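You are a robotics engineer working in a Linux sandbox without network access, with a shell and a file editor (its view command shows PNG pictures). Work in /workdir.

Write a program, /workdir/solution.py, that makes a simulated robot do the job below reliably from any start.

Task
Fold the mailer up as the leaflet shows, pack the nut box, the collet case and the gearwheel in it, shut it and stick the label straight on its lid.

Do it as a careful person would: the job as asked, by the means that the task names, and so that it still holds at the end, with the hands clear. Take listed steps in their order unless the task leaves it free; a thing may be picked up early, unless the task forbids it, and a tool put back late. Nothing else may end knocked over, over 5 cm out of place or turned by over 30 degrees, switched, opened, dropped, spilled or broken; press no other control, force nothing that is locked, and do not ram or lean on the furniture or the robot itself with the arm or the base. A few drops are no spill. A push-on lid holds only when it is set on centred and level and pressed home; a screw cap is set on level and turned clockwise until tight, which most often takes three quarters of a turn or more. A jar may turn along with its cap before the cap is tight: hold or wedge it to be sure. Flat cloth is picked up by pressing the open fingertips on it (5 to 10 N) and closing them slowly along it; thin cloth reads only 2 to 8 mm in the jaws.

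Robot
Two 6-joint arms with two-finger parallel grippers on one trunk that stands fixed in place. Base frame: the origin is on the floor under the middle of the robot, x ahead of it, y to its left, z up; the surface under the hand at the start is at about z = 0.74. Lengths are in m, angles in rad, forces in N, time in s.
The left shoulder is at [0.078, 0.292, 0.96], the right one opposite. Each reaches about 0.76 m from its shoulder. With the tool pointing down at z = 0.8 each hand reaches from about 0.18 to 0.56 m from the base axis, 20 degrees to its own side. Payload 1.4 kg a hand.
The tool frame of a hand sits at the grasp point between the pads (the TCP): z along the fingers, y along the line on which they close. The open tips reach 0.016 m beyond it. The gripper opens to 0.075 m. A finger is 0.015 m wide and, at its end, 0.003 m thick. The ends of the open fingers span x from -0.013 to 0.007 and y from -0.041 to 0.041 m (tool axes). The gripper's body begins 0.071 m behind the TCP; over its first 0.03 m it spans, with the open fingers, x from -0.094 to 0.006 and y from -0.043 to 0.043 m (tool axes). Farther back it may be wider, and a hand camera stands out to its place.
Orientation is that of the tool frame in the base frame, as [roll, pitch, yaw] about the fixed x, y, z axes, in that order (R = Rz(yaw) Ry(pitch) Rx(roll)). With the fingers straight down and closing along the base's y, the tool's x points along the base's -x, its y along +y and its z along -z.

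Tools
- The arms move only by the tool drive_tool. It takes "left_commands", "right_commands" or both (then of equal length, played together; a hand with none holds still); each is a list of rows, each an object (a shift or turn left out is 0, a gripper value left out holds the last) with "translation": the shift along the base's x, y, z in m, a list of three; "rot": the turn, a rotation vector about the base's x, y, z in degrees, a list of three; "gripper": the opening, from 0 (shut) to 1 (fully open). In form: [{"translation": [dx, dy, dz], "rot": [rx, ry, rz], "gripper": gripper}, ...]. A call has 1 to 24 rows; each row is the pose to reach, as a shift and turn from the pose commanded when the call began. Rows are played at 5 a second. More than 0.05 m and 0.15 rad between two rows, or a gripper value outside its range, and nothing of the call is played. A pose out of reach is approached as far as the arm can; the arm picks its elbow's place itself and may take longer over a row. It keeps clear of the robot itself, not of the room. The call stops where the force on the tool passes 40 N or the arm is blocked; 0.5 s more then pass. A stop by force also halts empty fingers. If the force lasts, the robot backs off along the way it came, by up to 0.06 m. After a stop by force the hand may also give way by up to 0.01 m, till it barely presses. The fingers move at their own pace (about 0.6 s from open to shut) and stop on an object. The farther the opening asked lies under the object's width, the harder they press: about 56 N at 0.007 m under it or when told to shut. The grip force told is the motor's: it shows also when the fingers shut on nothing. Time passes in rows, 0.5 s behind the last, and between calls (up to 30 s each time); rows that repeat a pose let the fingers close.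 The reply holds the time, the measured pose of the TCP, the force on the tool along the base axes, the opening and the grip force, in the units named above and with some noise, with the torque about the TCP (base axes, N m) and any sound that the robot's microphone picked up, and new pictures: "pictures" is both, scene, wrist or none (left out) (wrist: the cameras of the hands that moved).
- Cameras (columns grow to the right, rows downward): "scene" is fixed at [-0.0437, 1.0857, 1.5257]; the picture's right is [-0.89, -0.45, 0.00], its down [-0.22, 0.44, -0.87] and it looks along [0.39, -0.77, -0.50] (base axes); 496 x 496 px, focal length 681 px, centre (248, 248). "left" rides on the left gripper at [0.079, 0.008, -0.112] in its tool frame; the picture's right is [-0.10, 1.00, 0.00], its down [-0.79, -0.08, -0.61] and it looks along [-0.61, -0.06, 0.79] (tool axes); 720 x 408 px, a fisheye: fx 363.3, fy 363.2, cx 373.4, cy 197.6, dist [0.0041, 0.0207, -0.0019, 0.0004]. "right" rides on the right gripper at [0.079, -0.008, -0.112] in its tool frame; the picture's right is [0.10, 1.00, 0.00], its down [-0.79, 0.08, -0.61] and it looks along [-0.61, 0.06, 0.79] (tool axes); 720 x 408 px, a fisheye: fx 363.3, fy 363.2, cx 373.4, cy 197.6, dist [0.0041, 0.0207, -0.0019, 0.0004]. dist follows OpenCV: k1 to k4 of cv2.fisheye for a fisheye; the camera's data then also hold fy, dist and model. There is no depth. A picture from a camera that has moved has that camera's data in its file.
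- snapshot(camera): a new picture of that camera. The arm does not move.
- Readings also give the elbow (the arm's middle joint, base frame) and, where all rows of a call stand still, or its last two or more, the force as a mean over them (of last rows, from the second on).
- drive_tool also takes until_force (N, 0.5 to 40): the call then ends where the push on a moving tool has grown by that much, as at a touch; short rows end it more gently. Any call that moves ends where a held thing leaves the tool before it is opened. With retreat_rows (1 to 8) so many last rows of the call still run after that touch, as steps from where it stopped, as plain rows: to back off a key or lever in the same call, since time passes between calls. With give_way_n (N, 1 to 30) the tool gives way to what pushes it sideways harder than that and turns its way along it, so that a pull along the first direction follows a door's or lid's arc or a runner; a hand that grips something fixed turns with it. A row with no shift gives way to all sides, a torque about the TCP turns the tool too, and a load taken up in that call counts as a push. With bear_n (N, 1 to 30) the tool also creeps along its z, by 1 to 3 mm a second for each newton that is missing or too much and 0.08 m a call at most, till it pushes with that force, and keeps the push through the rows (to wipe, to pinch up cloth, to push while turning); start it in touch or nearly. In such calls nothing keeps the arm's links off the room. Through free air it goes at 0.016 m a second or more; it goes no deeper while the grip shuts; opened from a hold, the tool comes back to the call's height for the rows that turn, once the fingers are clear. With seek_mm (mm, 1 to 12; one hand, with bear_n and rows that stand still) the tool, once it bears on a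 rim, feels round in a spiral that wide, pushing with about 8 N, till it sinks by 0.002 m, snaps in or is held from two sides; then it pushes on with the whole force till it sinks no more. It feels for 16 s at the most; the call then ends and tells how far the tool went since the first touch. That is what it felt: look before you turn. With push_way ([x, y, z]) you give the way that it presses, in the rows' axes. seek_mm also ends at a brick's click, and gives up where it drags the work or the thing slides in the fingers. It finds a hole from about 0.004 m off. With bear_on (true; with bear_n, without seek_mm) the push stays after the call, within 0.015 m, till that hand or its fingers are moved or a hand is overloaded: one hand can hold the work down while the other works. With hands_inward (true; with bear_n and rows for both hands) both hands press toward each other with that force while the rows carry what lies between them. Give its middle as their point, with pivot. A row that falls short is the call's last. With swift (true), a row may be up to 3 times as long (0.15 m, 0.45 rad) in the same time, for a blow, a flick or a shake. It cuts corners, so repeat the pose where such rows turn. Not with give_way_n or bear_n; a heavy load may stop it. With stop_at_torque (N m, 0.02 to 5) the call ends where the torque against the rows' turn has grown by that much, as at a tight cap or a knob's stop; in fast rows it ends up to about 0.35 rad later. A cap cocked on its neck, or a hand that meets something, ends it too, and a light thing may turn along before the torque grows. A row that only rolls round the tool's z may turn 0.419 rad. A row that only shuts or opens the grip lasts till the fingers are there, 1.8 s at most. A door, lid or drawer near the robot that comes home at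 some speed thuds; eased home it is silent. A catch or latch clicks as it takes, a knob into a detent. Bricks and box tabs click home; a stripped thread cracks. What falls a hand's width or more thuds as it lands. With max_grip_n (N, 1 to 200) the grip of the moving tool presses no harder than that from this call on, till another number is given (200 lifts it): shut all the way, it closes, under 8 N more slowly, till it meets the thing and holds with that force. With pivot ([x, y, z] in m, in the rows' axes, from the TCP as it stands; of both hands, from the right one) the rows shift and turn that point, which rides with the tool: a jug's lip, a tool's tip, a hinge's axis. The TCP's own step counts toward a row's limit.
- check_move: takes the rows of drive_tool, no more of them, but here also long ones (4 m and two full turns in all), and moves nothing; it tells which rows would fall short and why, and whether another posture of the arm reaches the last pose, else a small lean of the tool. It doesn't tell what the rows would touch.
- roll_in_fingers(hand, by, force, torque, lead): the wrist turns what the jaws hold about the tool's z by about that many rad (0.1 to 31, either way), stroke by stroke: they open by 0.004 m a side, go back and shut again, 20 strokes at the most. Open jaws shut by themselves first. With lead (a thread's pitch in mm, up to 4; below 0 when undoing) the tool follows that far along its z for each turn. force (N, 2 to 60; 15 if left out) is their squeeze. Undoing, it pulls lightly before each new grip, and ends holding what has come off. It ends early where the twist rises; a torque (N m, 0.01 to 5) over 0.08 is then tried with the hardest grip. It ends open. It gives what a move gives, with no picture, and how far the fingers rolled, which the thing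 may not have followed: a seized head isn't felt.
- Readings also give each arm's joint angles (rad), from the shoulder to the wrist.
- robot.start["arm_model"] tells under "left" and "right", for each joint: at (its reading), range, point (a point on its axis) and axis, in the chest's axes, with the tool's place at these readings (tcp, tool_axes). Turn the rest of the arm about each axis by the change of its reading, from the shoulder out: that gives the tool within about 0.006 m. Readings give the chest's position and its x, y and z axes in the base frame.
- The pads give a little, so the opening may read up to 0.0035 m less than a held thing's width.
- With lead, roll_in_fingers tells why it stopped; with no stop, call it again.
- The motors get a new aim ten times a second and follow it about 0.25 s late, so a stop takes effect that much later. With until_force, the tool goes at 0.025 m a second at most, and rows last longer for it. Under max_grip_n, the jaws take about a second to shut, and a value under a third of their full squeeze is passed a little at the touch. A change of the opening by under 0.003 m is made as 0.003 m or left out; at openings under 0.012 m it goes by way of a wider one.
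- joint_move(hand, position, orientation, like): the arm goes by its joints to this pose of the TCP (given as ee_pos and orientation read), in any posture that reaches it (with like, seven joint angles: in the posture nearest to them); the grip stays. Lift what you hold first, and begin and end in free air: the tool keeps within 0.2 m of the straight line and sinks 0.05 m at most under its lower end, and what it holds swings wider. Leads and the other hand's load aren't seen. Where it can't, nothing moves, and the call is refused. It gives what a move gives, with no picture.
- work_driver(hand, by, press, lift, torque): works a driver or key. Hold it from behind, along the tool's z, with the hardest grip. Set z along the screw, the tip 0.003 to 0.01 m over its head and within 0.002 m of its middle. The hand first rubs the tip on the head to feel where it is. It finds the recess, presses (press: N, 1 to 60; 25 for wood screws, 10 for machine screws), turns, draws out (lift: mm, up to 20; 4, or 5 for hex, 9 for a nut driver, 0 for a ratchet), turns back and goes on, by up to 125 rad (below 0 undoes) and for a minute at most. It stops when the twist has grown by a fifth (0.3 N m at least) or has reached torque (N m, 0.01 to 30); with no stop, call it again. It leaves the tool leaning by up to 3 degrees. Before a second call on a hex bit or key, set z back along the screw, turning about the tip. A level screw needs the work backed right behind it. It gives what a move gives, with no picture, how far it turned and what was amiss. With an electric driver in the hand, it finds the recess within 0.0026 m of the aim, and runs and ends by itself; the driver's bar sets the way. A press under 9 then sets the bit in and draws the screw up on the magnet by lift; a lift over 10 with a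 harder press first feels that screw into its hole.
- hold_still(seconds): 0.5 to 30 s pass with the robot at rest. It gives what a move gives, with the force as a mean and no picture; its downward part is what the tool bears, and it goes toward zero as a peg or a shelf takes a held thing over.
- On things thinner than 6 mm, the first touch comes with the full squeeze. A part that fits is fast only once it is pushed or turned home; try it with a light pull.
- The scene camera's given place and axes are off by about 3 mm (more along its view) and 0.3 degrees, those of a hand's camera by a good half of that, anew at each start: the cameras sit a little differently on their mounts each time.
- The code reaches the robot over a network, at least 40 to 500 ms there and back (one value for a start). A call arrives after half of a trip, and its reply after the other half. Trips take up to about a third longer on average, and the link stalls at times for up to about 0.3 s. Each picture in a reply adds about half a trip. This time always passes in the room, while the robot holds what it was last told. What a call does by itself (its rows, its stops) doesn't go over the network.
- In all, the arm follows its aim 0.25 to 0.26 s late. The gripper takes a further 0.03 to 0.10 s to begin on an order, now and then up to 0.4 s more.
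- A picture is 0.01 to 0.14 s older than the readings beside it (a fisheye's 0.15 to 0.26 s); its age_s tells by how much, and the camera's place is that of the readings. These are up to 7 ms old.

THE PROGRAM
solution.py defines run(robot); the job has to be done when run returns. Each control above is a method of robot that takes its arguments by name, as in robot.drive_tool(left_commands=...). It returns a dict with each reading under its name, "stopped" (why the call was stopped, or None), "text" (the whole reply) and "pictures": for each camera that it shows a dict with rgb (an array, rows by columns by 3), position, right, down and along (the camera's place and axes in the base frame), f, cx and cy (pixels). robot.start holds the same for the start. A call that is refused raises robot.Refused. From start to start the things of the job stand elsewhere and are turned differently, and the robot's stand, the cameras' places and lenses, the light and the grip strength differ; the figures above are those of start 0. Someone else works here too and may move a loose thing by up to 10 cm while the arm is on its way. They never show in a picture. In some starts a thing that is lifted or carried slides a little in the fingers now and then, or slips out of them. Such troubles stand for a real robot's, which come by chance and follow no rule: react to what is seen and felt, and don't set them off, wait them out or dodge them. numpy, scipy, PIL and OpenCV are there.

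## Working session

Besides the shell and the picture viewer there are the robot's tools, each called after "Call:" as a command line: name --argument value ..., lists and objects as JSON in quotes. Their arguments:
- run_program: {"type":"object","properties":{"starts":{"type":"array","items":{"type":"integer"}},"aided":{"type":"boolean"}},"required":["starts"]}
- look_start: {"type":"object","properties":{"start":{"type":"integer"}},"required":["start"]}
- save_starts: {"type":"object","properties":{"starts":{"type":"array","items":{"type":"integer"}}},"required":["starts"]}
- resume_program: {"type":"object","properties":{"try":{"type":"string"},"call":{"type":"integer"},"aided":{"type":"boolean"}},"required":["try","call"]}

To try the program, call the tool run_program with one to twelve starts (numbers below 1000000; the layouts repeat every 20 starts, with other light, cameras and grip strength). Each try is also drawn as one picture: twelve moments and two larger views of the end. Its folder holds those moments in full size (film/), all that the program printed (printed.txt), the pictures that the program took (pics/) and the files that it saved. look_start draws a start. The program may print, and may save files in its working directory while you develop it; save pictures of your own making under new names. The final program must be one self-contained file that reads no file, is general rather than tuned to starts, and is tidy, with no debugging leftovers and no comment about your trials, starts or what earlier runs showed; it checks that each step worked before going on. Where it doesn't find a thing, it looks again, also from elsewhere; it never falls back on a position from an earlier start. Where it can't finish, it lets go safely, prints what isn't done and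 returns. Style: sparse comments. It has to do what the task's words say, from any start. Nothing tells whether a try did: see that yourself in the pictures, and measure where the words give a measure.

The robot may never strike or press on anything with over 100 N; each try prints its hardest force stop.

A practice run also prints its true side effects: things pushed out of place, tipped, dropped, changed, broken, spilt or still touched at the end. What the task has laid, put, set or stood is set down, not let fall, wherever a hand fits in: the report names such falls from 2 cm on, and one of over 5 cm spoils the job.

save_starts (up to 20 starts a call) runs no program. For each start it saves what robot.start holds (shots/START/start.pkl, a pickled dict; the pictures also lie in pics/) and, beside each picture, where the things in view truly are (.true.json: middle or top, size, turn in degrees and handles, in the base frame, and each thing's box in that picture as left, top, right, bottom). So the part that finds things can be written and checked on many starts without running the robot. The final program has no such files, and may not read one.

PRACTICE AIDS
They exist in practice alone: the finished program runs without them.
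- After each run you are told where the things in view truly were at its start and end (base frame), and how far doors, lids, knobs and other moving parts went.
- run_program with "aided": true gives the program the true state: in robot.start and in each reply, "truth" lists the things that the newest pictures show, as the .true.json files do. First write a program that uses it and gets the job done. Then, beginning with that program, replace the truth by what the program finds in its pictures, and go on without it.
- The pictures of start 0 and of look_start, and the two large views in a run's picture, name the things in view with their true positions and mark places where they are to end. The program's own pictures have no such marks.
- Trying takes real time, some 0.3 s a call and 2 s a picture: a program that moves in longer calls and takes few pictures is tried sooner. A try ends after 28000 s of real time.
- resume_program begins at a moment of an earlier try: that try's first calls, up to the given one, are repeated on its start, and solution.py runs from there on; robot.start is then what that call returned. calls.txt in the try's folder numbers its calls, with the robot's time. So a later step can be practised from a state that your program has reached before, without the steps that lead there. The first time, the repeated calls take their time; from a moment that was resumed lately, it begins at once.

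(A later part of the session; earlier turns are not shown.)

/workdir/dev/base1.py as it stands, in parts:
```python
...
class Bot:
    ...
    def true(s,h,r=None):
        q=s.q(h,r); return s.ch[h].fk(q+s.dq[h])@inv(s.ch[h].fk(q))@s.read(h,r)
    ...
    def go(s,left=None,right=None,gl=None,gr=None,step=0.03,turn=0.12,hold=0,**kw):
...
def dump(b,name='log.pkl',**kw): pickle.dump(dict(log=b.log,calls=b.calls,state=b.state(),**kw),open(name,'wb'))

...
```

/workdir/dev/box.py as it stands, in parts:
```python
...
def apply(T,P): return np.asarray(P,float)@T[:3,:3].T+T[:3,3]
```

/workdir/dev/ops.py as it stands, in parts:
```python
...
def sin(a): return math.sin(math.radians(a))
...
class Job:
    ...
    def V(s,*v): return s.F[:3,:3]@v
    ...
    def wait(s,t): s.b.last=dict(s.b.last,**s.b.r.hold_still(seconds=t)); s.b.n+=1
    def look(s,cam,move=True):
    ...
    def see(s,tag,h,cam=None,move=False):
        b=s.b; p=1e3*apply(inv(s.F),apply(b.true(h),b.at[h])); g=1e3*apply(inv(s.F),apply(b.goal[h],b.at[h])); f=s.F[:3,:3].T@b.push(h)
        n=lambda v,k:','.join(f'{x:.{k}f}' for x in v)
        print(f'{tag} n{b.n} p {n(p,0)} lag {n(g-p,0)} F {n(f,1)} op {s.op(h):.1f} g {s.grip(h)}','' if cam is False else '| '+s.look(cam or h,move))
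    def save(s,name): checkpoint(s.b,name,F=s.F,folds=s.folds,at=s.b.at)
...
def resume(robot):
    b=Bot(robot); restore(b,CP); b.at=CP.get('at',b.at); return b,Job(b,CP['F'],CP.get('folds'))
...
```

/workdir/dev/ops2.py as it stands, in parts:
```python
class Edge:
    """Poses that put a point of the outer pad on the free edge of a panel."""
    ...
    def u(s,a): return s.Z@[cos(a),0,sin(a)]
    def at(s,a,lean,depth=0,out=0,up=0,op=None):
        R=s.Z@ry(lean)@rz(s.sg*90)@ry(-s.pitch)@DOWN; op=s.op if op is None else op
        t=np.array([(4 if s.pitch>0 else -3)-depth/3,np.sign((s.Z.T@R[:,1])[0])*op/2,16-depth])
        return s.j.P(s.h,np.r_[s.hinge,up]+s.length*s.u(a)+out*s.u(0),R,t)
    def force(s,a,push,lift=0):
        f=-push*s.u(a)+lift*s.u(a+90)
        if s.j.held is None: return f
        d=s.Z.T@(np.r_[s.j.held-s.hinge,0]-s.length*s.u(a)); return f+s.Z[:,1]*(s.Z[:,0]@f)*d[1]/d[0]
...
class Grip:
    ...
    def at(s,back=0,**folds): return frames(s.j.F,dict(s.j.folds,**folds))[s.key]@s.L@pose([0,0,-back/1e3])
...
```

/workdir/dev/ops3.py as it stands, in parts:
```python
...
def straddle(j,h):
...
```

```bash
cd /workdir/dev; cat ops3.py e16.py mk pr m.py
```

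```text
def front_wall(j):
    b=j.b; h='right'
    j.press('left',25,70,-90,38)
    Edge(j,h,(-51.5,-25),180,65,8).pry()
    e=Edge(j,h,(-51.5,-48),180,65,26,op=60); e.seat(max(j.folds.get('front',0),7),78,lean=8)
    e.length=50; W=lambda a:e.at(a,8); T=lambda a:e.u(a+90)
    f=j.arc(h,W,T,[90,110,120,132,140,147],4,0.001,5,12,700); j.see(f'f {f:.1f}',h); j.wait(8)
    j.go(h,[W(a) for a in(110,85,68)],f=(0,0,0),hold=2,ramp=1)
    j.go(h,e.at(68,8,0,0,70),hold=1); j.see('rest',h,move=True)
    j.release('left')
def wing_lift(j):
    b=j.b; h='right'
    j.go(h,j.A(100,-160,130,0,15),30)
    j.press('left',150,10,-70,32)
    e=Edge(j,h,(178,-72.5),-90,55.5,14); e.pry(35)
    a0=max(j.folds.get('wingR',0),6); d=55.5*sin(a0)+1.5
    j.go(h,e.at(a0,12,d,10),40,f=(0,0,-3),hold=1,max_grip_n=7)
    j.go(h,e.at(a0,12,d),f=e.force(0,5)+[0,0,-2],hold=2)
    K=[(a,np.interp(a,[20,55],[12,35]),np.interp(a,[a0,30,55],[d,d,20])) for a in np.linspace(a0,55,9)[1:]]
    j.go(h,[e.at(a,l,d) for a,l,d in K],f=[e.force(a/2,np.interp(a,[10,40],[5,2]),0.7) for a,_,_ in K],hold=1); j.see('seat',h)
    O=np.linspace(40,6,4); j.go(h,[e.at(55,35,20,0,1,o) for o in O],O,f=[(0,0,0)],hold=1); j.go(h,g=0,hold=4); j.see('grab',h); assert j.op(h)>1
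    j.release('left'); j.press('left',-3,45,-90,35,18)
    def W(a,w,d):
        z=np.array([-sin(d),cos(d),0]); y=np.array([0,0,1.]); R=np.c_[np.cross(y,z),y,z]; b.at[h]=np.array([-0.003,0,0.008])
        return frames(j.F,{'back':a,'wingR':w})['wingR']@pose(np.array([0.177,-0.116,0.0015])-R@b.at[h],R)
    T=lambda a:np.array([-sin(a),0,cos(a)])
    L=lambda a:W(a,np.interp(a,[0,55,88],[55,42,8]),np.interp(a,[0,88],[-14,44]))
    for A in([2,5,8,12,16,20,25,30],np.arange(35,66,5.),np.arange(68,89,4.)):
        j.go(h,[L(a) for a in A],f=[(1+a/100)*T(a) for a in A],hold=1); j.see(f' {A[-1]}',h)
    j.go(h,W(88,-3,44),hold=2,max_grip_n=20); j.see(' flat',h); j.wait(5)
    j.go(h,[W(80,-3,44),W(72,0,44),W(66,3,42)],f=[(0,0,0)],hold=1)
    j.go(h,g=60,hold=2); j.go(h,pose(-0.05*b.goal[h][:3,2])@b.goal[h],hold=1); j.see('rest',h,move=True)
    j.release('left')
def hook(j):
    b=j.b; h='right'; a=j.folds['back']; y=5
    j.press('left',0,188,-90,38,20)
    def P(r,t,yaw,p,d=0): return j.P(h,(51.5+r*cos(t),y,1.5+r*sin(t)),rz(yaw)@ry(-p)@DOWN,np.array([4,0,16.-d]))
    T=lambda a:np.array([-sin(a),0,cos(a)])
    j.go(h,[P(245,a+20,20,30),P(245,a+5,20,30)],0,max_grip_n=20); j.go(h,P(240,a,20,np.interp(a,[40,75],[34,22]),28),hold=1)
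    A=np.linspace(a,100,9); W=[P(222-(t-a)/20,t,20-(t-a)/4,np.interp(t,[40,75,100],[32,20,4]),28) for t in A]
    j.go(h,W,f=[0.9*T(t)-np.interp(t,[50,80],[1,0])*np.array([cos(t),0,sin(t)]) for t in A],step=0.03,hold=1); j.see(' up',h,'scene')
    Ws=[(192,110),(150,108),(105,112),(97,125),(75,122),(57,120)]
    j.go(h,[P(r,t,0,0) for r,t in Ws],f=1.8*T(120),ramp=3,step=0.012,hold=1)
    f=j.arc(h,lambda t:P(55,t,0,0),T,[125,130,136,142],4,0.001,5,12,700); j.see(f' f {f:.1f}',h,'scene')
    j.wait(8)
    j.go(h,[P(58,115,0,0),P(65,95,0,0),P(90,80,0,0),P(130,70,0,5),P(190,66,0,15),P(250,68,10,25)],f=[(0,0,0)],step=0.02,hold=1); j.see('rest',h,'scene')
def tilt(yaw,az,p,sg=-1):
    yaw,az=-sg*yaw,-sg*az
    return rotv(np.radians(p)*np.array([sin(az),-cos(az),0]))@rz(yaw)@DOWN
_z=np.arange(16,-45,-2.); _x=np.interp(-_z,[-16,0,20,44],[-9,-22,-42,-75]); _t=np.interp(-_z,[-16,0,20,44],[3,6,10,17])
SHUT=np.array([(x0+(4-x0)*u,s*t,z) for z,x0,t in zip(_z,_x,_t) for u in np.linspace(0,1,7) for s in(1,-1)])/1e3
def touch(j,h,key,xy,R,gap=0,inside=False,**folds):
    """The shut fingers, turned by R, resting against the panel's outer (or inner) face with their tip over xy."""
    T=frames(np.eye(4),dict(j.folds,**folds))[key]; poly=PANELS[key][3][:,:2].astype(np.float32); s=-1 if inside else 1
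    G=pose(apply(T,[xy[0]/1e3,xy[1]/1e3,0.003*inside])-R@TIP,R); P=apply(inv(T)@G,SHUT)
    k=max((i for i,p in enumerate(P) if cv2.pointPolygonTest(poly,(float(p[0]),float(p[1])),False)>0),key=lambda i:s*P[i,2])
    G[:3,3]-=T[:3,2]*(P[k,2]-0.003*inside+s*gap/1e3); j.b.at[h]=TIP
    return j.F@G,s*T[:3,2]
def ear(j,h,end,top=143):
    sg=SIDE[h]; key=end+' ear'+'RL'[sg>0]; ex=1 if end=='back' else -1; a0=j.folds[end]
    if end=='front': R=lambda w:tilt(np.interp(w,[0,60],[115,92]),87,45,sg)
    else: R=lambda w:tilt(*[np.interp(w,[-8,20,50,90,120,143],v) for v in([45,28,2,-35,-42,-60],[90,80,70,55,56,50],[38,50,52,52,53,48])],sg)
    W=lambda w,gap=0:touch(j,h,key,(ex*(51.5+np.interp(w,[45,130],[13,17 if ex<0 else 25])),sg*119),R(w),gap,**{key:w,end:np.interp(w,[0,35],[a0,90])})
    w0=j.folds.get(key,0); G=W(w0,10)[0]; j.go(h,[pose(-0.05*G[:3,2]+[0,0,0.02])@G,G],0,f=(0,0,0),hold=1,max_grip_n=20); j.see('by',h)
    for A in([w0,10,20,30],[45,60],[75,90],[105,120,130,top]):
        j.go(h,[W(w)[0] for w in A],f=[W(w)[1]*(0.7+w/150) for w in A],step=0.01,hold=1); j.see(f' {A[-1]}',h,'scene')
    j.wait(7); j.see('held',h)
    j.go(h,[W(w)[0] for w in(120,100,80,68)]+[W(64,4)[0]],f=[(0,0,0)],step=0.02)
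    G=j.b.goal[h]; j.go(h,pose(-0.05*G[:3,2]+j.V(0,0,0.03))@G,hold=1); j.see('rest',h,move=True)
def inner_up(j,h):
    sg=SIDE[h]; n='RL'[sg>0]
    e=Edge(j,h,(-33,sg*151.7),sg*90,66.4,10)
    if j.folds.get('inner'+n,0)<12: e.pry()
    e.seat(max(j.folds.get('inner'+n,0)+j.folds.get('top'+n,0),8),90,lean=5); j.wait(4)
    j.go(h,[e.at(a,5,e.depth,2) for a in(75,60,48)]+[e.at(45,5,0,8,30)],f=(0,0,0),ramp=1); j.see('inner',h,move=True)
def side_folds(n,o,t):
    top=float(np.interp(t,[0,50,120,150,180],[0,4,25,50,90])); return {'outer'+n:o,'top'+n:top,'inner'+n:t-top}
def outer_up(j,h):
    sg=SIDE[h]; n='RL'[sg>0]; key='inner'+n; t0=j.folds[key]+j.folds.get('top'+n,0)
    def W(o,t,d,back=0):
        T=frames(j.F,side_folds(n,o,t))[key]; z=np.array([sin(d),-sg*cos(d),0]); y=np.array([0,0,-sg*1.]); R=np.c_[np.cross(y,z),y,z]
        return T@pose(np.array([-0.012,sg*0.196,0.0015])-R@TIP,R)@pose([0,0,-back/1e3])
    j.b.at[h]=TIP; j.go(h,W(0,t0,12,40),30,f=(0,0,0),hold=1,max_grip_n=12); j.go(h,W(0,t0,12),hold=1); j.go(h,g=0,hold=5); j.see('take',h,False)
    K=[(0,t0+10),(5,70),(15,72),(30,65),(45,55),(60,43),(75,30),(88,20)]
    j.go(h,[W(o,t,np.interp(o,[0,45],[12,28])) for o,t in K],f=[(0,-sg*1.0*sin(o),1.0*cos(o)) for o,t in K],step=0.015,hold=1); j.see('up',h); j.wait(5)
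    j.go(h,[W(75,28,28),W(60,35,28),W(52,38,28)],f=[(0,0,0)],step=0.02); j.go(h,g=30,hold=3); j.go(h,W(52,38,28,40),hold=1); j.see('rest',h)
def roll_over(j,h):
    sg=SIDE[h]; n='RL'[sg>0]; key='inner'+n; t0=j.folds[key]+j.folds.get('top'+n,0); o0=j.folds['outer'+n]
    R=lambda roll,p=33:rx(-sg*roll)@ry(-p)@DOWN
    W=lambda o,t,roll,gap=0:touch(j,h,key,(-5,sg*195),R(roll),gap,**side_folds(n,o,t))
    G=W(o0,t0,25,8)[0]; j.go(h,[pose([0,sg*0.01,0.04])@G,G],0,f=(0,0,0),hold=1,max_grip_n=30)
    K=[(o0+3,t0+10,25),(o0+8,65,20),(o0+12,85,15),(o0+12,105,10),(o0+12,168-o0-2,5)]
    j.go(h,[W(*k)[0] for k in K],f=[W(*k)[1]*0.7 for k in K],step=0.015,hold=1); j.see('over',h); o,t=K[-1][:2]
    j.save('h')
    def S(o,t,roll=None,op=None):
        T=frames(np.eye(4),side_folds(n,o,t)); A=apply(T[key],[0.008,sg*0.197,0])*1e3; B=apply(T['outer'+n],[0.008,sg*0.131,0])*1e3; B[2]=min(B[2],A[2])
        if roll is None: roll=math.degrees(math.atan2(A[2]-B[2],abs(B[1]-A[1])))
        if op is None: op=np.linalg.norm(A-B)
        return j.P(h,A+[0,0,3*abs(cos(o+t))],R(roll),np.array([-3,-sg*op/2,16.])),op
    def do(K,tag,**kw):
        G=[S(*k) for k in K]; P=[];O=[]; A,a=j.b.goal[h],j.op(h)
        for B,c in G:
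            m=max(steps(A,B,0.006,0.1),int(abs(c-a)/8)+1); P+=[lerp(A,B,i/m) for i in range(1,m+1)]; O+=list(np.linspace(a,c,m+1)[1:]); A,a=B,c
        j.go(h,P,O,hold=2,**kw); j.see(tag,h)
    do([(o,t,5,70),(o,t,37,70)],'open',f=(0,0,-0.7))
    do([(o,t),(75,105),(90,92)],'carry',f=(0,-sg*1.2,-0.5))
    do([(90,110),(90,130)],'down',f=(0,-sg*0.7,-1))
    do([(90,150)],'down',f=(0,0,-0.5))
    j.save('i')
    latch(j,h)
def latch(j,h):
    sg=SIDE[h]; W=lambda x,z,p=38:j.P(h,(x,sg*80.5,z),ry(-p)@DOWN,np.array([4,0,16.]))
    j.go(h,W(12,42,33),26,f=(0,0,0),hold=1,max_grip_n=15); j.see('a',h)
    j.go(h,[W(20,26),W(24,16)],hold=2,step=0.005); j.see('b',h)
    j.go(h,g=0,hold=6); j.see('shut',h); print('     ',j.look('scene',False))
    j.go(h,g=14,hold=4); j.go(h,W(24,6),f=(0,0,-10),hold=4); j.see('press',h)
    j.go(h,g=0,hold=6); j.see('shut',h); print('     ',j.look('scene',False))
    j.go(h,g=30,hold=4); j.go(h,W(24,16),f=(0,0,0),hold=2); j.see('free',h)
def upright(j,h,end):
    sg=SIDE[h]; ex=1 if end=='back' else -1; R=tilt(45,90,50,sg) if ex>0 else tilt(100,87,40,sg)
    W=lambda a,gap=0,y=70:touch(j,h,end,(ex*(51.5+32),sg*y),R,gap,**{end:a}); a=j.folds[end]
    G=pose(j.V(0,sg*0.07,0.01))@W(a,12)[0]; j.go(h,[pose([0,0,0.07])@G,G,W(a,12)[0]],0,f=(0,0,0),hold=1); j.see('by',h,False)
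    j.go(h,[W(a)[0],W(93)[0]],f=W(90)[1]*1.5,hold=3,step=0.006); j.see('up',h,'scene')
    j.go(h,[W(a,12)[0],G,pose([0,0,0.07])@G],f=[(0,0,0)],hold=1); j.see('rest',h,'scene')
def flatten(j,h):
    sg=SIDE[h]; key='inner'+'RL'[sg>0]; W=lambda a,gap=0:touch(j,h,key,(-20,sg*200),rx(sg*15)@ry(-10)@DOWN,gap,True,**{key:a})
    a=j.folds[key]; G=W(a,10)[0]; j.go(h,[pose([0,0,0.04])@G,G],0,f=(0,0,0),hold=1,max_grip_n=20)
    A=np.linspace(a,0,6); j.go(h,[W(a)[0] for a in A],f=[W(a)[1]*1 for a in A]); j.go(h,W(0)[0],f=(0,0,-4),hold=2); j.wait(4)
    j.go(h,[W(10)[0],W(20,8)[0]],f=[(0,0,0)]); j.go(h,pose([0,0,0.07])@j.b.goal[h],hold=1); j.see('flat',h,move=True)
def sweep(j,h,hinge,az,length,a0,top,pitch,lean,deep=18,push=4,wait=6,back=0.62):
    """Shut fingers get under a panel's free edge and push it round."""
    e=Edge(j,h,hinge,az,length,pitch); d0=min(length*sin(a0)+1.5,deep)
    def W(a,out=0,up=0):
        l=lean(a); d=float(np.interp(a,[52,76],[d0,deep])); e.length=length
        if a>101-l: e.length=length-d; d=0
        return e.at(a,l,d,out,up,-6-0.38*d)
    F=lambda a:e.force(a/2,np.interp(a,[5,45,70],[push,1.5,0]),0)+e.u(a+90)*(0.7+a/200)+[0,0,np.interp(a,[a0,a0+8,70,90],[0,1.8,1.8,0])]
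    down=np.array([0,0,-3.*(d0<deep)])
    j.go(h,[W(a0,14,45),W(a0,12,3)],0,f=(0,0,0),hold=1,max_grip_n=20); j.go(h,W(a0,10),f=down,hold=1)
    j.go(h,[W(a0,4),W(a0)],f=e.force(0,push)+down,hold=2,step=0.005); j.see('contact',h,False)
    A=[a0,a0+2,a0+5]+list(np.arange(a0+10,top-3,6))+[top]
    for B in([a for a in A if a<50],[a for a in A if a>=50]): j.go(h,[W(a) for a in B],f=[F(a) for a in B],hold=1); j.see(f' {B[-1]:.0f}',h)
    j.wait(wait)
    j.go(h,[W(a) for a in np.linspace(top,top*back-8,6)],f=[(0,0,0)]); a=top*back-8
    j.go(h,[W(a,10,3),W(a,20,50)],hold=1); j.see('rest',h,move=True)
def crease(j,h):
    sg=SIDE[h]; n='RL'[sg>0]
    sweep(j,h,(-25,sg*151.7),sg*90,66.4,j.folds['inner'+n],170,21,lambda a:np.interp(a,[90,150],[25,10]))
def outer_push(j,h):
    sg=SIDE[h]; n='RL'[sg>0]
    sweep(j,h,(-28,sg*83.2),sg*90,72.5,3,92,21,lambda a:np.interp(a,[10,45],[25,33]),deep=22,push=6)
def straddle(j,h):
    sg=SIDE[h]; n='RL'[sg>0]; key='inner'+n; t=j.folds[key]+j.folds.get('top'+n,0); o=j.folds['outer'+n]
    R=lambda roll,p=33:rx(-sg*roll)@ry(-p)@DOWN
    def S(o,t,roll=None,op=None):
        T=frames(np.eye(4),side_folds(n,o,t)); A=apply(T[key],[0.008,sg*0.197,0])*1e3; B=apply(T['outer'+n],[0.008,sg*0.131,0])*1e3; B[2]=min(B[2],A[2])
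        if roll is None: roll=math.degrees(math.atan2(A[2]-B[2],abs(B[1]-A[1])))
        if op is None: op=np.linalg.norm(A-B)
        return j.P(h,A+[0,0,3*abs(cos(o+t))],R(roll),np.array([-3,-sg*op/2,16.])),op
    def do(K,tag,**kw):
        G=[S(*k) for k in K]; P=[];O=[]; A,a=j.b.goal[h],j.op(h)
        for B,c in G:
            m=max(steps(A,B,0.006,0.1),int(abs(c-a)/8)+1); P+=[lerp(A,B,i/m) for i in range(1,m+1)]; O+=list(np.linspace(a,c,m+1)[1:]); A,a=B,c
        j.go(h,P,O,hold=2,**kw); j.see(tag,h)
    G=S(o,t,37,72)[0]; j.go(h,[pose([0,0,0.02])@G@pose([0,0,-0.05]),G@pose([0,0,-0.012])],72,f=(0,0,0),hold=1,max_grip_n=20); j.see('by',h)
    do([(o,t,37,72),(o+5,t+2)],'on',f=(0,0,-0.5))
    do([(70,t),(90,t)],'carry',f=(0,-sg*1.2,-0.5))
    do([(90,130)],'down',f=(0,-sg*0.7,-1))
    do([(90,150)],'down',f=(0,0,-0.5))
    j.save('i')
    latch(j,h)
def run(robot):
    b,j=resume(robot); h='right'
    j.folds['outerR']=0
    outer_push(j,h); j.save('g2'); dump(b)
    if not 35<j.folds['outerR']<70: print(j.look('scene')); j.folds['outerR']=46
    straddle(j,h)
    j.save('j'); dump(b)
#!/bin/bash
# mk [cp.pkl] files...
cd /workdir/dev
if [[ $1 == *.pkl ]]; then python3 -c "
import pickle,base64;print('import pickle,base64\nCP=pickle.loads(base64.b64decode(%r))'%base64.b64encode(open('$1','rb').read()))" > cp.py; shift; else echo > cp.py; fi
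cat kin.py cam.py flat.py arm.py box.py base1.py ops.py ops2.py ops3.py cp.py "$@" > ../solution.py; python3 -m py_compile ../solution.py
#!/bin/bash
# short view of the newest run's print-out
d=$(ls -d /workdir/runs/*/ | tail -1); echo $d; sed 's/ rot \[[^]]*\]//; s/  */ /g; s/\[ /[/g' $d/printed.txt
import sys,cv2,numpy as np
# m.py out cols scale files...
out,cols,sc=sys.argv[1],int(sys.argv[2]),float(sys.argv[3])
ims=[]
for f in sys.argv[4:]:
    im=cv2.imread(f)
    if im is None: continue
    im=cv2.resize(im,None,fx=sc,fy=sc,interpolation=cv2.INTER_CUBIC if sc>1 else cv2.INTER_AREA)
    cv2.putText(im,f.split('/')[-1][:-4],(4,14),0,0.5,(0,255,255),1); ims.append(im)
H=max(i.shape[0] for i in ims);W=max(i.shape[1] for i in ims)
rows=(len(ims)+cols-1)//cols
o=np.zeros((rows*H,cols*W,3),np.uint8)
for k,i in enumerate(ims): o[k//cols*H:k//cols*H+i.shape[0],k%cols*W:k%cols*W+i.shape[1]]=i
cv2.imwrite(out,o)
```

```bash
cd /workdir/dev; ./pr; ls ../runs/070_start9 ../runs/070_start9/pics | head -60; cat e17.py; ls ../v | tail -20; cat ../shots/9/pics/000_scene.true.json 2>/dev/null | head -c 5000; ls ../shots/9 ../shots/9/pics
```

```text
/workdir/runs/070_start9/
contact n197 p -30,-156,7 lag 2,0,-3 F 2.5,9.7,-9.8 op 0.0 g 37.7 
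 49 n198 p -29,-141,51 lag 1,11,4 F 1.5,7.2,-1.5 op 0.0 g 38.9 | M [0.353, -0.043, 0.741] -1 0 back 82 front 86 feL -9 feR 80 innerR 92 outerR 36 topR 10
 92 n200 p -29,-146,23 lag 1,65,27 F 2.6,19.9,-8.1 op 0.0 g 38.3 | M [0.353, -0.043, 0.741] -1 0 back 82 front 86 feL -9 feR 80 innerR 99 outerR 16 topR 15
rest n204 p -29,-153,102 lag 1,2,3 F 0.0,-0.2,0.7 op 0.0 g 38.4 | M [0.353, -0.043, 0.741] -1 0 back 82 front 86 feL -9 feR 80 innerR 92 topR 10 wingR 22
CHECKPOINT g2 205
M [0.353, -0.043, 0.741] -1 0 back 82 front 86 feL -9 feR 80 innerR 92 topR 10 wingR 22
by n207 p 2,-104,89 lag -0,1,1 F 0.2,0.6,-0.7 op 72.2 g 0.1 | M [0.353, -0.043, 0.741] -1 0 beR 82 front 86 feL -9 feR 80 innerR 92 outerR 13 topR 10
on n209 p 10,-90,80 lag -2,1,1 F -0.3,0.4,-0.8 op 48.3 g 0.2 | M [0.353, -0.043, 0.741] -1 0 beR 82 feL -9 feR 80 innerR 133 outerR 11 topR 14 wingR 22
carry n211 p 7,-36,70 lag 1,-3,-1 F 0.2,0.3,-0.3 op 48.3 g 0.0 | M [0.353, -0.043, 0.741] -1 0 beR 82 front 86 feL -9 feR 80 innerR 92 outerR 15 wingR 22
down n213 p 6,-45,48 lag 2,-1,1 F 0.2,0.0,-0.3 op 37.7 g 0.1 | M [0.353, -0.043, 0.741] -1 0 beR 82 front 86 feL -9 feR 80 innerR 92 outerR 15 wingR 22
down n215 p 7,-56,37 lag 1,0,-0 F 0.7,0.1,-1.4 op 28.7 g 0.1 | M [0.353, -0.043, 0.741] -1 0 beR 78 front 86 feL -9 feR 71 innerR 92 outerR 15 topR 10
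CHECKPOINT i 216
a n217 p 10,-81,40 lag 2,1,2 F -0.4,-0.2,1.4 op 25.7 g 0.1 | M [0.353, -0.043, 0.741] -1 0 beR 66 front 85 feL -9 feR 70 innerR 92 outerR 15 topR 10
b n219 p 23,-79,18 lag 1,-2,-2 F 1.4,-0.1,-2.3 op 25.7 g 0.1 | M [0.353, -0.043, 0.741] -1 0 beR 56 front 85 feL -9 feR 70 innerR 92 outerR 15 topR 10
shut n221 p 24,-80,16 lag 0,-0,-0 F 0.1,-0.2,-0.3 op 0.0 g 12.4 | M [0.353, -0.043, 0.741] -1 0 beR 66 front 85 feL -9 feR 70 innerR 92 outerR 15 topR 10
 M [0.353, -0.043, 0.741] -1 0 beR 66 front 85 feL -9 feR 70 innerR 92 outerR 15 topR 10
press n225 p 26,-80,6 lag -2,-1,-0 F -0.9,0.0,-8.9 op 13.9 g 0.1 | M [0.353, -0.043, 0.741] -1 0 beR 54 front 92 feL -9 feR 69 innerR 91 outerR 2 topR 10
shut n227 p 27,-84,5 lag -3,3,1 F -1.8,0.3,-7.3 op 0.0 g 12.9 | M [0.353, -0.043, 0.741] -1 0 beR 58 front 92 feL -9 feR 73 innerR 91 outerR 3 topR 10
 M [0.353, -0.043, 0.741] -1 0 beR 58 front 92 feL -9 feR 73 innerR 91 outerR 3 topR 10
free n231 p 22,-82,13 lag 2,2,3 F -1.2,-0.3,2.6 op 29.9 g 0.1 | M [0.353, -0.043, 0.741] -1 0 beR 47 front 86 feL -9 feR 64 innerR 91 outerR 9 topR 10
CHECKPOINT j 232
../runs/070_start9:
calls.txt
cp_g2.pkl
cp_i.pkl
cp_j.pkl
film
film.png
log.pkl
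pics
printed.txt
solution.py

../runs/070_start9/pics:
239_right.json
239_right.png
244_right.json
244_right.png
246_right.json
246_right.png
251_right.json
251_right.png
252_scene.json
252_scene.png
254_right.json
254_right.png
256_right.json
256_right.png
258_right.json
258_right.png
260_right.json
260_right.png
262_right.json
262_right.png
264_right.json
264_right.png
266_right.json
266_right.png
268_right.json
268_right.png
269_scene.json
269_scene.png
272_right.json
272_right.png
274_right.json
274_right.png
275_scene.json
275_scene.png
278_right.json
278_right.png
def run(robot):
    b=Bot(robot); rng=np.random.default_rng(0); D=[]
    b.go(left=pose([0.3,0.45,1.0],DOWN),right=pose([0.38,-0.2,0.85],DOWN),hold=2); h='right'; q0=b.q(h); A=b.cmd[h]
    while len(D)<700:
        w=rng.uniform([0.08,-0.55,0.86],[0.27,0.08,1.08]); R=tilt(rng.uniform(-110,110),rng.uniform(-180,180),rng.uniform(0,60),-1)
        p=w+0.264*R[:,2]
        if p[0]<0.24 or p[2]<0.755 or p[2]>0.92: continue
        G=pose(p,R); q,e=b.ch[h].ik(G,q0,80)
        if e>1e-4: continue
        r=robot.check_move(right_commands=[{'translation':(p-A[:3,3]).tolist(),'rot':np.degrees(logr(R@A[:3,:3].T)).tolist()}])
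        D.append((G,q,r['text']))
    pickle.dump(D,open('body.pkl','wb')); print(D[0][2][:600])
a.png
b.png
disp.png
scenes0.png
scenes1.png
{"time_s": 0.0, "things": [{"name": "mailer", "centre": [0.38, -0.086, 0.741], "size": [0.166, 0.103, 0.003], "yaw": -84.0, "tilt": 0, "foot_top_z": [0.74, 0.743], "box": [272, 230, 342, 287]}, {"name": "nut box", "centre": [0.446, 0.284, 0.748], "size": [0.056, 0.036, 0.017], "yaw": 22.0, "tilt": 0, "foot_top_z": [0.74, 0.757], "box": [167, 344, 203, 369]}, {"name": "mailer inside", "top": [0.384, -0.085, 0.743], "size": [0.122, 0.076], "yaw": -84.0}, {"name": "collet case", "centre": [0.367, 0.377, 0.748], "size": [0.06, 0.038, 0.017], "yaw": -94.0, "tilt": 0, "foot_top_z": [0.74, 0.757], "box": [170, 395, 211, 438]}, {"name": "gearwheel", "centre": [0.304, 0.219, 0.748], "size": [0.039, 0.039, 0.017], "yaw": -131.0, "tilt": 0, "foot_top_z": [0.74, 0.757], "box": [260, 354, 283, 377]}, {"name": "label", "centre": [0.56, -0.28, 0.806], "size": [0.06, 0.085, 0.0], "yaw": -90.0, "tilt": 0, "foot_top_z": [0.805, 0.806], "box": [260, 162, 299, 182]}, {"name": "mailer left inner wall", "centre": [0.36, 0.1, 0.741], "handles": [[0.357, 0.124, 0.741]], "moves": "turns", "axis": [0.99, 0.11, 0.0], "pivot": [0.363, 0.068, 0.741], "now": -0.0, "shut_open": [90.0, 0.0], "box": [249, 295, 305, 331]}, {"name": "mailer front wall", "centre": [0.296, -0.095, 0.741], "moves": "turns", "axis": [-0.11, 0.99, 0.0], "pivot": [0.328, -0.091, 0.741], "now": 0.0, "shut_open": [90.0, 0.0], "box": [319, 242, 369, 296]}, {"name": "mailer left wall top", "centre": [0.364, 0.065, 0.741], "moves": "turns", "axis": [0.99, 0.11, 0.0], "pivot": [0.364, 0.062, 0.741], "now": -0.0, "shut_open": [90.0, 0.0], "box": [260, 293, 306, 309]}, {"name": "mailer left front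 ear", "centre": [0.287, 0.007, 0.741], "handles": [[0.289, 0.025, 0.741]], "moves": "turns", "axis": [0.99, 0.11, 0.0], "pivot": [0.287, -0.015, 0.741], "now": -0.0, "shut_open": [90.0, 0.0], "box": [313, 286, 347, 308]}, {"name": "mailer left outer wall", "centre": [0.367, 0.03, 0.741], "moves": "turns", "axis": [0.99, 0.11, 0.0], "pivot": [0.371, -0.003, 0.741], "now": -0.0, "shut_open": [90.0, 0.0], "box": [260, 273, 318, 308]}, {"name": "mailer right front ear", "centre": [0.308, -0.197, 0.741], "handles": [[0.314, -0.213, 0.741]], "moves": "turns", "axis": [-0.99, -0.11, 0.0], "pivot": [0.304, -0.174, 0.741], "now": -0.0, "shut_open": [90.0, 0.0], "box": [343, 231, 370, 249]}, {"name": "mailer left back ear", "centre": [0.451, 0.025, 0.741], "handles": [[0.445, 0.041, 0.741]], "moves": "turns", "axis": [0.99, 0.11, 0.0], "pivot": [0.455, 0.003, 0.741], "now": 0.0, "shut_open": [90.0, 0.0], "box": [252, 265, 272, 285]}, {"name": "mailer right outer wall", "centre": [0.392, -0.201, 0.741], "moves": "turns", "axis": [-0.99, -0.11, 0.0], "pivot": [0.388, -0.169, 0.741], "now": -0.0, "shut_open": [90.0, 0.0], "box": [300, 220, 350, 241]}, {"name": "mailer back wall", "centre": [0.463, -0.077, 0.741], "moves": "turns", "axis": [0.11, -0.99, 0.0], "pivot": [0.431, -0.08, 0.741], "now": -0.0, "shut_open": [90.0, 0.0], "box": [252, 226, 299, 272]}, {"name": "leaflet", "centre": [0.634, 0.293, 0.873], "size": [0.42, 0.193, 0.265], "yaw": -91.0, "tilt": 0, "foot_top_z": [0.74, 1.005], "box": [0, 150, 208, 429]}]}../shots/9:
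pics
start.pkl

../shots/9/pics:
000_left.json
000_left.png
000_left.true.json
000_right.json
000_right.png
000_right.true.json
000_scene.json
000_scene.png
000_scene.true.json
```

View /workdir/start0/pics/000_scene.png

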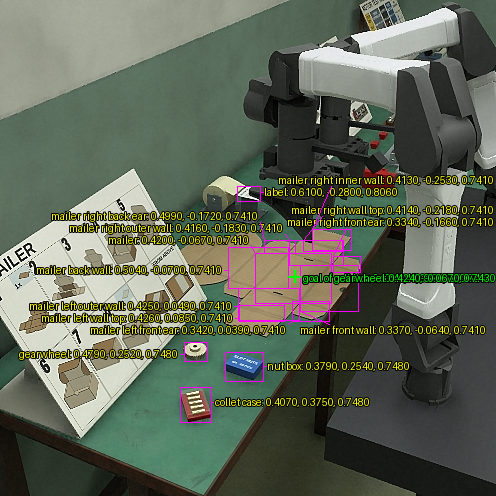

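```bash
cd /workdir/dev; python3 m.py ../v/a.png 2 0.9 ../runs/070_start9/pics/{239_right,244_right,246_right,251_right}.png; ls ../runs/070_start9/film
```

```text
00_317s.png
01_338s.png
02_338s.png
03_357s.png
04_357s.png
05_361s.png
06_361s.png
07_378s.png
08_378s.png
09_384s.png
10_384s.png
11_388s.png
```

View /workdir/v/a.png

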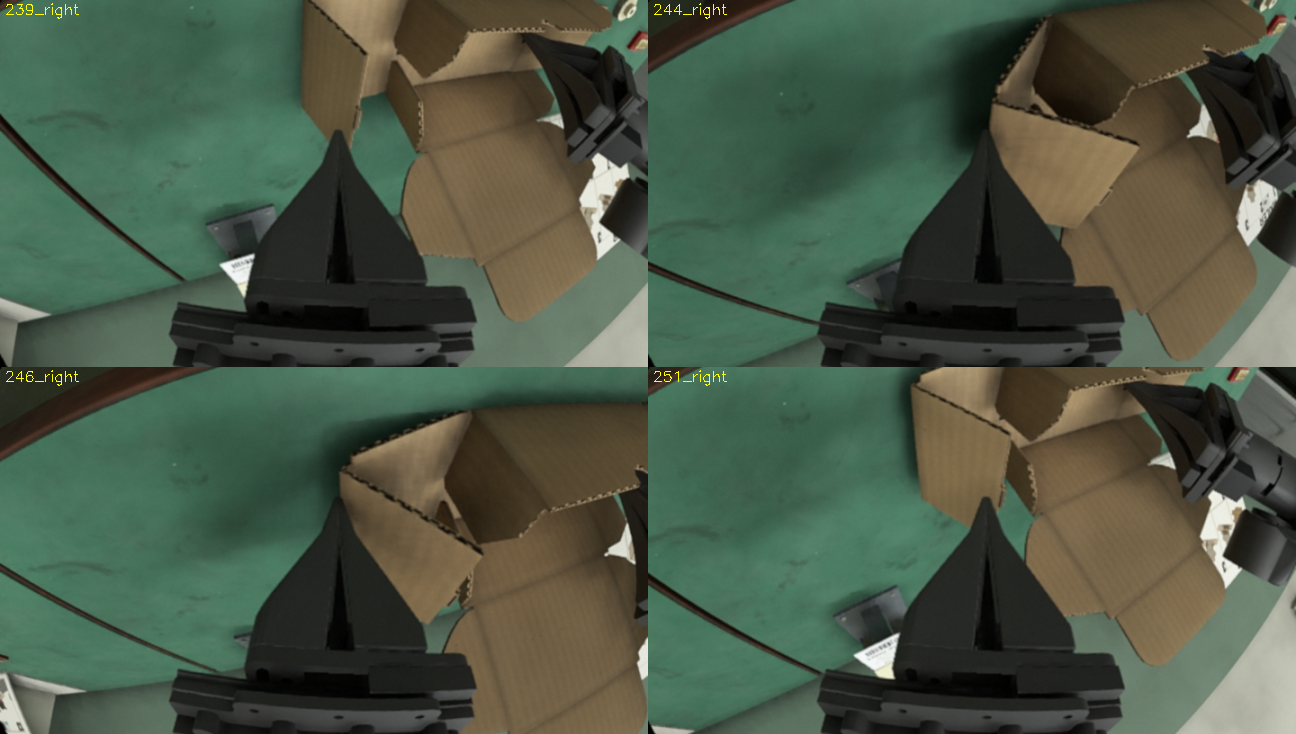

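View /workdir/runs/070_start9/film.png

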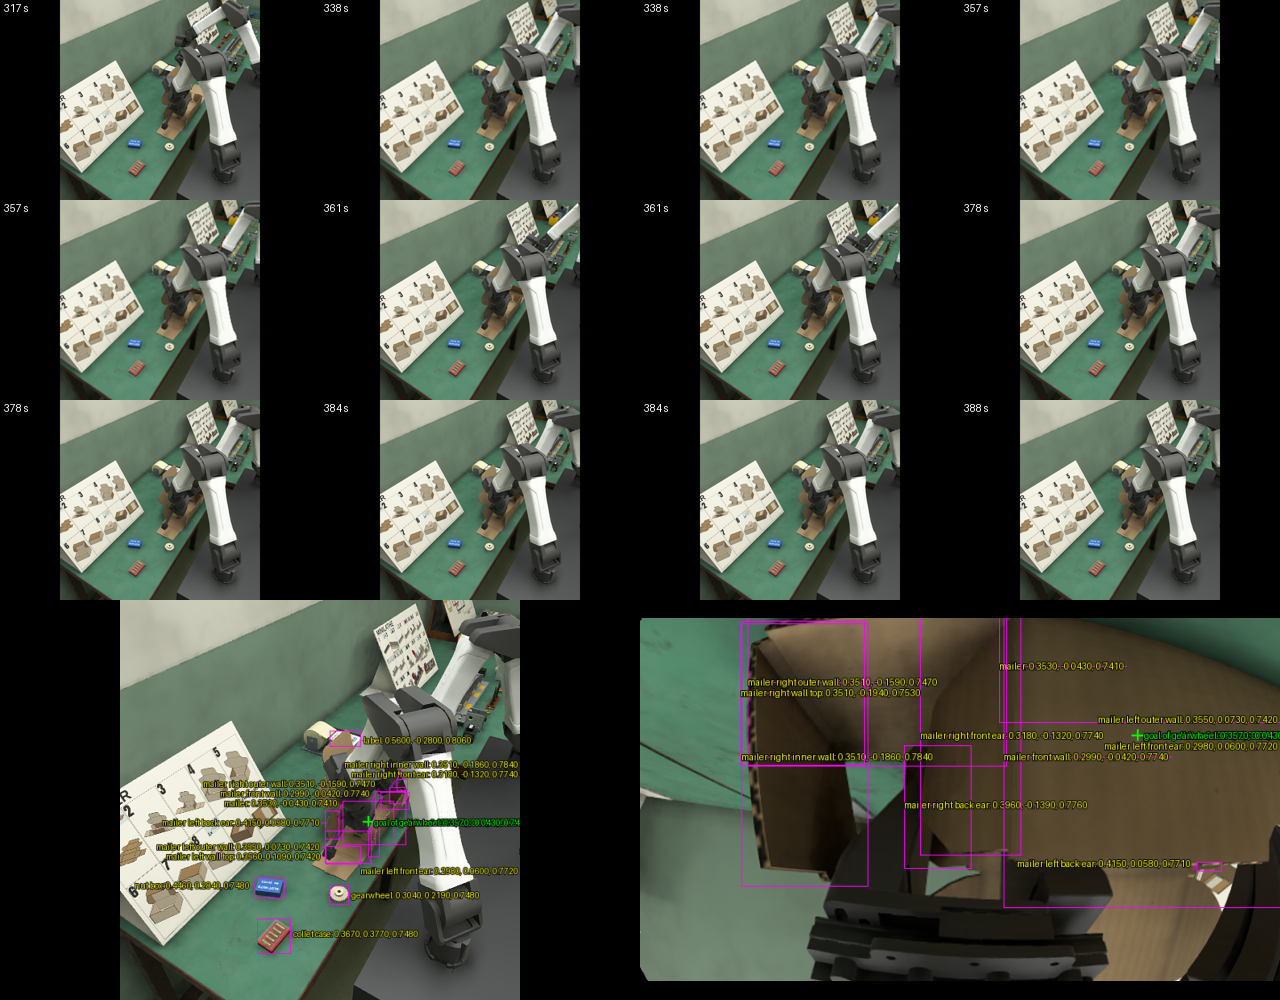

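```bash
cd /workdir/dev; cat >> ops3.py <<'EOF'
def follow(j,h,W,T,chunks,f,extra=lambda a:0,most=7,gain=0.15,tag=''):
    """Follow an arc in chunks; the push along it adapts to the lag."""
    b=j.b
    for A in chunks:
        for k in range(3):
            j.go(h,[W(a) for a in A],f=[f*T(a)+extra(a) for a in A],hold=1); A=A[-1:]
            lag=1e3*(apply(b.goal[h],b.at[h])-apply(b.true(h),b.at[h]))@j.V(*T(A[0]))
            f=float(np.clip(f+gain*lag,0.5,most)); j.see(f' {tag}{A[0]:.0f} lag {lag:.1f} f {f:.1f}',h,False)
            if lag<6: break
    return f
def outer_push(j,h):
    sg=SIDE[h]; n='RL'[sg>0]; e=Edge(j,h,(-28,sg*83.2),sg*90,72.5,21); T=lambda a:e.u(a+90)
    def W(a,d,l,out=0,up=0):
        e.length=72.5
        if a>103-l: e.length-=d; d=0
        return e.at(a,l,d,out,up,-6-0.38*d)
    for a0,top in((3,45),(None,92)):
        a0=a0 or j.folds['outer'+n]+1; d=min(72.5*sin(a0)+1.5,24); down=np.array([0,0,-3.*(d<24)]); L=lambda a:np.interp(a,[10,50],[25,33 if top>50 else 25])
        j.go(h,[W(a0,d,25,14,45),W(a0,d,25,12,3)],0,f=(0,0,0),hold=1,max_grip_n=20); j.go(h,W(a0,d,25,10),f=down,hold=1)
        j.go(h,[W(a0,d,25,4),W(a0,d,25)],f=e.force(0,5)+down,hold=2,step=0.005); j.see('contact',h,False)
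        A=[a0,a0+2,a0+5]+list(np.arange(a0+10,top-2,5))+[top]; C=[A[:5]]+[A[i:i+3] for i in range(5,len(A),3)]
        follow(j,h,lambda a:W(a,d,L(a)),T,C,2.2,lambda a:e.force(a,np.interp(a,[a0,45,65],[5,2,0])))
        j.see('top',h); j.wait(2 if top<50 else 6)
        a=top*0.62-14; j.go(h,[W(x,d,L(x)) for x in np.linspace(top,a,6)],f=[(0,0,0)])
        j.go(h,[W(a,d,L(a),10,3),W(a,d,25,20,50)],hold=1); j.folds['outer'+n]=0; j.see('rest',h,move=True)
EOF
cat > e16.py <<'EOF'
def run(robot):
    b,j=resume(robot); h='right'
    j.folds['outerR']=0
    outer_push(j,h); j.save('g2'); dump(b)
    if not 35<j.folds['outerR']<70: print(j.look('scene')); return
    straddle(j,h)
    j.save('j'); dump(b)
EOF
./mk ../runs/069_start9/cp_g1.pkl e16.py
```

```text
(no output)
```

Call:
resume_program --try "069_start9" --call 194 --aided true

```text
start 9: the program ran to its end; ended at 379 s after 26 calls; force stops 1, the hardest at 40 N; side effects: spares box is still touched; picture: runs/071_start9/film.png
truly, at the start (base frame, m): mailer middle [0.38, -0.086, 0.741], turned -84.0 degrees; nut box middle [0.446, 0.284, 0.748], turned 22.0 degrees; mailer inside top [0.384, -0.085, 0.743], turned -84.0 degrees; collet case middle [0.367, 0.377, 0.748], turned -94.0 degrees; gearwheel middle [0.304, 0.219, 0.748], turned -131.0 degrees; label middle [0.56, -0.28, 0.806], turned -90.0 degrees; mailer left inner wall middle [0.36, 0.1, 0.741], turned to -0.0 degrees (shut 90.0, open 0.0); mailer front wall middle [0.296, -0.095, 0.741], turned to 0.0 degrees (shut 90.0, open 0.0); mailer left wall top middle [0.364, 0.065, 0.741], turned to -0.0 degrees (shut 90.0, open 0.0); mailer left front ear middle [0.287, 0.007, 0.741], turned to -0.0 degrees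 (shut 90.0, open 0.0); mailer left outer wall middle [0.367, 0.03, 0.741], turned to -0.0 degrees (shut 90.0, open 0.0); mailer right front ear middle [0.308, -0.197, 0.741], turned to -0.0 degrees (shut 90.0, open 0.0); mailer left back ear middle [0.451, 0.025, 0.741], turned to 0.0 degrees (shut 90.0, open 0.0); mailer right outer wall middle [0.392, -0.201, 0.741], turned to -0.0 degrees (shut 90.0, open 0.0); mailer back wall middle [0.463, -0.077, 0.741], turned to -0.0 degrees (shut 90.0, open 0.0); leaflet middle [0.634, 0.293, 0.873], turned -91.0 degrees
truly, at the end (base frame, m): mailer middle [0.355, -0.007, 0.741], turned -99.0 degrees; nut box middle [0.446, 0.284, 0.748], turned 22.0 degrees; mailer inside top [0.359, -0.008, 0.743], turned -99.0 degrees; collet case middle [0.367, 0.377, 0.748], turned -94.0 degrees; gearwheel middle [0.304, 0.219, 0.748], turned -131.0 degrees; label middle [0.56, -0.28, 0.806], turned -90.0 degrees; mailer front wall middle [0.3, 0.001, 0.773], turned to 82.9 degrees (shut 90.0, open 0.0); mailer right inner wall middle [0.335, -0.137, 0.796], turned to 91.9 degrees (shut 90.0, open 0.0); mailer back wall middle [0.412, -0.016, 0.774], turned to 78.5 degrees (shut 90.0, open 0.0); mailer left front ear middle [0.312, 0.103, 0.772], turned to -9.3 degrees (shut 90.0, open 0.0); mailer left outer wall middle [0.372, 0.108, 0.742], turned to 0.0 degrees (shut 90.0, open 0.0); mailer right wall top middle [0.333, -0.152, 0.768], turned to 10.0 degrees (shut 90.0, open 0.0); mailer left back ear middle [0.427, 0.086, 0.772], turned to -0.6 degrees (shut 90.0, open 0.0); mailer right outer wall middle [0.338, -0.119, 0.754], turned to 22.6 degrees (shut 90.0, open 0.0); mailer right lid wing middle [0.406, -0.11, 0.856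], turned to 22.0 degrees (shut 90.0, open 0.0); mailer left wall top middle [0.378, 0.143, 0.742], turned to -0.0 degrees (shut 90.0, open 0.0)
truly, parts that move: mailer left inner wall turns from 90 (shut) to 0 (open) degrees: -0 at the start, -0 to 0.1 on the way, 0.1 at the end; mailer front wall turns from 90 (shut) to 0 (open) degrees: 0 at the start, 0 to 85.9 on the way, 82.9 at the end; mailer left wall top turns from 90 (shut) to 0 (open) degrees: -0 at the start, -0.1 to -0 on the way, -0 at the end; mailer left front ear turns from 90 (shut) to 0 (open) degrees: -0 at the start, -9.3 to -0 on the way, -9.3 at the end; mailer left outer wall turns from 90 (shut) to 0 (open) degrees: -0 at the start, -0 to 0.1 on the way, 0 at the end; mailer right front ear turns from 90 (shut) to 0 (open) degrees: -0 at the start, -0 to 82 on the way, 80.1 at the end; mailer left back ear turns from 90 (shut) to 0 (open) degrees: 0 at the start, -0.6 to 0 on the way, -0.6 at the end; mailer right outer wall turns from 90 (shut) to 0 (open) degrees: -0 at the start, -0 to 54.6 on the way, 22.6 at the end
  TEXT 197 ['stopped in row 5 (right hand): the force on the tool passed its limit at 40 N (the readings are from after the stop); the commanded pose is now the measured one']
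  STOP stopped in row 5 (right hand): the force on the tool passed its limit at 40 N (the readings are from after the stop); the commanded pose is now the measured one
contact n197 p -29,-162,7 lag 0,0,0 F 0.0,0.0,0.0 op 0.0 g 38.1 
 18 lag -11.8 f 0.5 n198 p -29,-135,29 lag 1,-17,-7 F -1.1,-2.7,3.1 op 0.0 g 38.9 
 33 lag -4.6 f 0.5 n199 p -34,-136,40 lag 6,-8,-0 F -0.3,-1.2,1.7 op 0.0 g 38.4 
 45 lag -2.3 f 0.5 n200 p -33,-130,50 lag 5,-5,2 F -0.7,-1.9,2.5 op 0.0 g 38.6 
top n200 p -33,-130,50 lag 5,-5,2 F -0.7,-1.9,2.5 op 0.0 g 38.6 | M [0.356, -0.024, 0.741] -3 0 back 80 beR 81 front 86 feL -9 feR 80 innerR 91 topR 10
rest n204 p -30,-172,65 lag 2,-2,2 F -0.7,-1.9,3.0 op 0.0 g 38.4 | M [0.356, -0.024, 0.741] -3 0 back 80 front 86 feL -9 feR 80 innerR 91 topR 10
contact n208 p -30,-154,5 lag 2,-1,-3 F 1.9,8.1,-8.8 op 0.0 g 39.0 
 16 lag -1.5 f 2.0 n209 p -28,-148,21 lag -0,-5,-0 F -1.2,0.8,5.0 op 0.0 g 38.0 
 31 lag -0.1 f 2.0 n210 p -29,-143,36 lag 1,-3,1 F -1.3,0.1,4.6 op 0.0 g 38.8 
 46 lag 2.8 f 2.4 n211 p -28,-134,49 lag 0,1,3 F -1.5,0.1,4.1 op 0.0 g 38.8 
 61 lag -4.8 f 1.7 n212 p -27,-114,66 lag -1,-4,-2 F -0.6,-0.2,2.4 op 0.0 g 38.7 
 76 lag -5.7 f 0.8 n213 p -26,-94,70 lag -2,-5,-3 F -0.5,-0.9,1.5 op 0.0 g 38.5 
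 92 lag -2.8 f 0.5 n214 p -28,-78,70 lag 0,-3,-1 F -0.5,-1.3,1.5 op 0.0 g 38.6 
top n214 p -28,-78,70 lag 0,-3,-1 F -0.5,-1.3,1.5 op 0.0 g 38.6 | M [0.355, -0.007, 0.741] -9 0 back 78 beR 81 front 83 feL -9 feR 80 innerR 106 outerR 34 topR 11 wingR 22
rest n218 p -30,-156,97 lag 2,-1,2 F -0.7,-1.8,2.5 op 0.0 g 38.6 | M [0.355, -0.007, 0.741] -9 0 back 78 front 83 feL -9 innerR 92 outerR 23 topR 10 wingR 22
CHECKPOINT g2 219
M [0.355, -0.007, 0.741] -9 0 back 78 front 83 feL -9 innerR 92 outerR 23 topR 10 wingR 22
```

```bash
cd /workdir/dev; ./pr
```

```text
/workdir/runs/071_start9/
 TEXT 197 ['stopped in row 5 (right hand): the force on the tool passed its limit at 40 N (the readings are from after the stop); the commanded pose is now the measured one']
 STOP stopped in row 5 (right hand): the force on the tool passed its limit at 40 N (the readings are from after the stop); the commanded pose is now the measured one
contact n197 p -29,-162,7 lag 0,0,0 F 0.0,0.0,0.0 op 0.0 g 38.1 
 18 lag -11.8 f 0.5 n198 p -29,-135,29 lag 1,-17,-7 F -1.1,-2.7,3.1 op 0.0 g 38.9 
 33 lag -4.6 f 0.5 n199 p -34,-136,40 lag 6,-8,-0 F -0.3,-1.2,1.7 op 0.0 g 38.4 
 45 lag -2.3 f 0.5 n200 p -33,-130,50 lag 5,-5,2 F -0.7,-1.9,2.5 op 0.0 g 38.6 
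top n200 p -33,-130,50 lag 5,-5,2 F -0.7,-1.9,2.5 op 0.0 g 38.6 | M [0.356, -0.024, 0.741] -3 0 back 80 beR 81 front 86 feL -9 feR 80 innerR 91 topR 10
rest n204 p -30,-172,65 lag 2,-2,2 F -0.7,-1.9,3.0 op 0.0 g 38.4 | M [0.356, -0.024, 0.741] -3 0 back 80 front 86 feL -9 feR 80 innerR 91 topR 10
contact n208 p -30,-154,5 lag 2,-1,-3 F 1.9,8.1,-8.8 op 0.0 g 39.0 
 16 lag -1.5 f 2.0 n209 p -28,-148,21 lag -0,-5,-0 F -1.2,0.8,5.0 op 0.0 g 38.0 
 31 lag -0.1 f 2.0 n210 p -29,-143,36 lag 1,-3,1 F -1.3,0.1,4.6 op 0.0 g 38.8 
 46 lag 2.8 f 2.4 n211 p -28,-134,49 lag 0,1,3 F -1.5,0.1,4.1 op 0.0 g 38.8 
 61 lag -4.8 f 1.7 n212 p -27,-114,66 lag -1,-4,-2 F -0.6,-0.2,2.4 op 0.0 g 38.7 
 76 lag -5.7 f 0.8 n213 p -26,-94,70 lag -2,-5,-3 F -0.5,-0.9,1.5 op 0.0 g 38.5 
 92 lag -2.8 f 0.5 n214 p -28,-78,70 lag 0,-3,-1 F -0.5,-1.3,1.5 op 0.0 g 38.6 
top n214 p -28,-78,70 lag 0,-3,-1 F -0.5,-1.3,1.5 op 0.0 g 38.6 | M [0.355, -0.007, 0.741] -9 0 back 78 beR 81 front 83 feL -9 feR 80 innerR 106 outerR 34 topR 11 wingR 22
rest n218 p -30,-156,97 lag 2,-1,2 F -0.7,-1.8,2.5 op 0.0 g 38.6 | M [0.355, -0.007, 0.741] -9 0 back 78 front 83 feL -9 innerR 92 outerR 23 topR 10 wingR 22
CHECKPOINT g2 219
M [0.355, -0.007, 0.741] -9 0 back 78 front 83 feL -9 innerR 92 outerR 23 topR 10 wingR 22
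```

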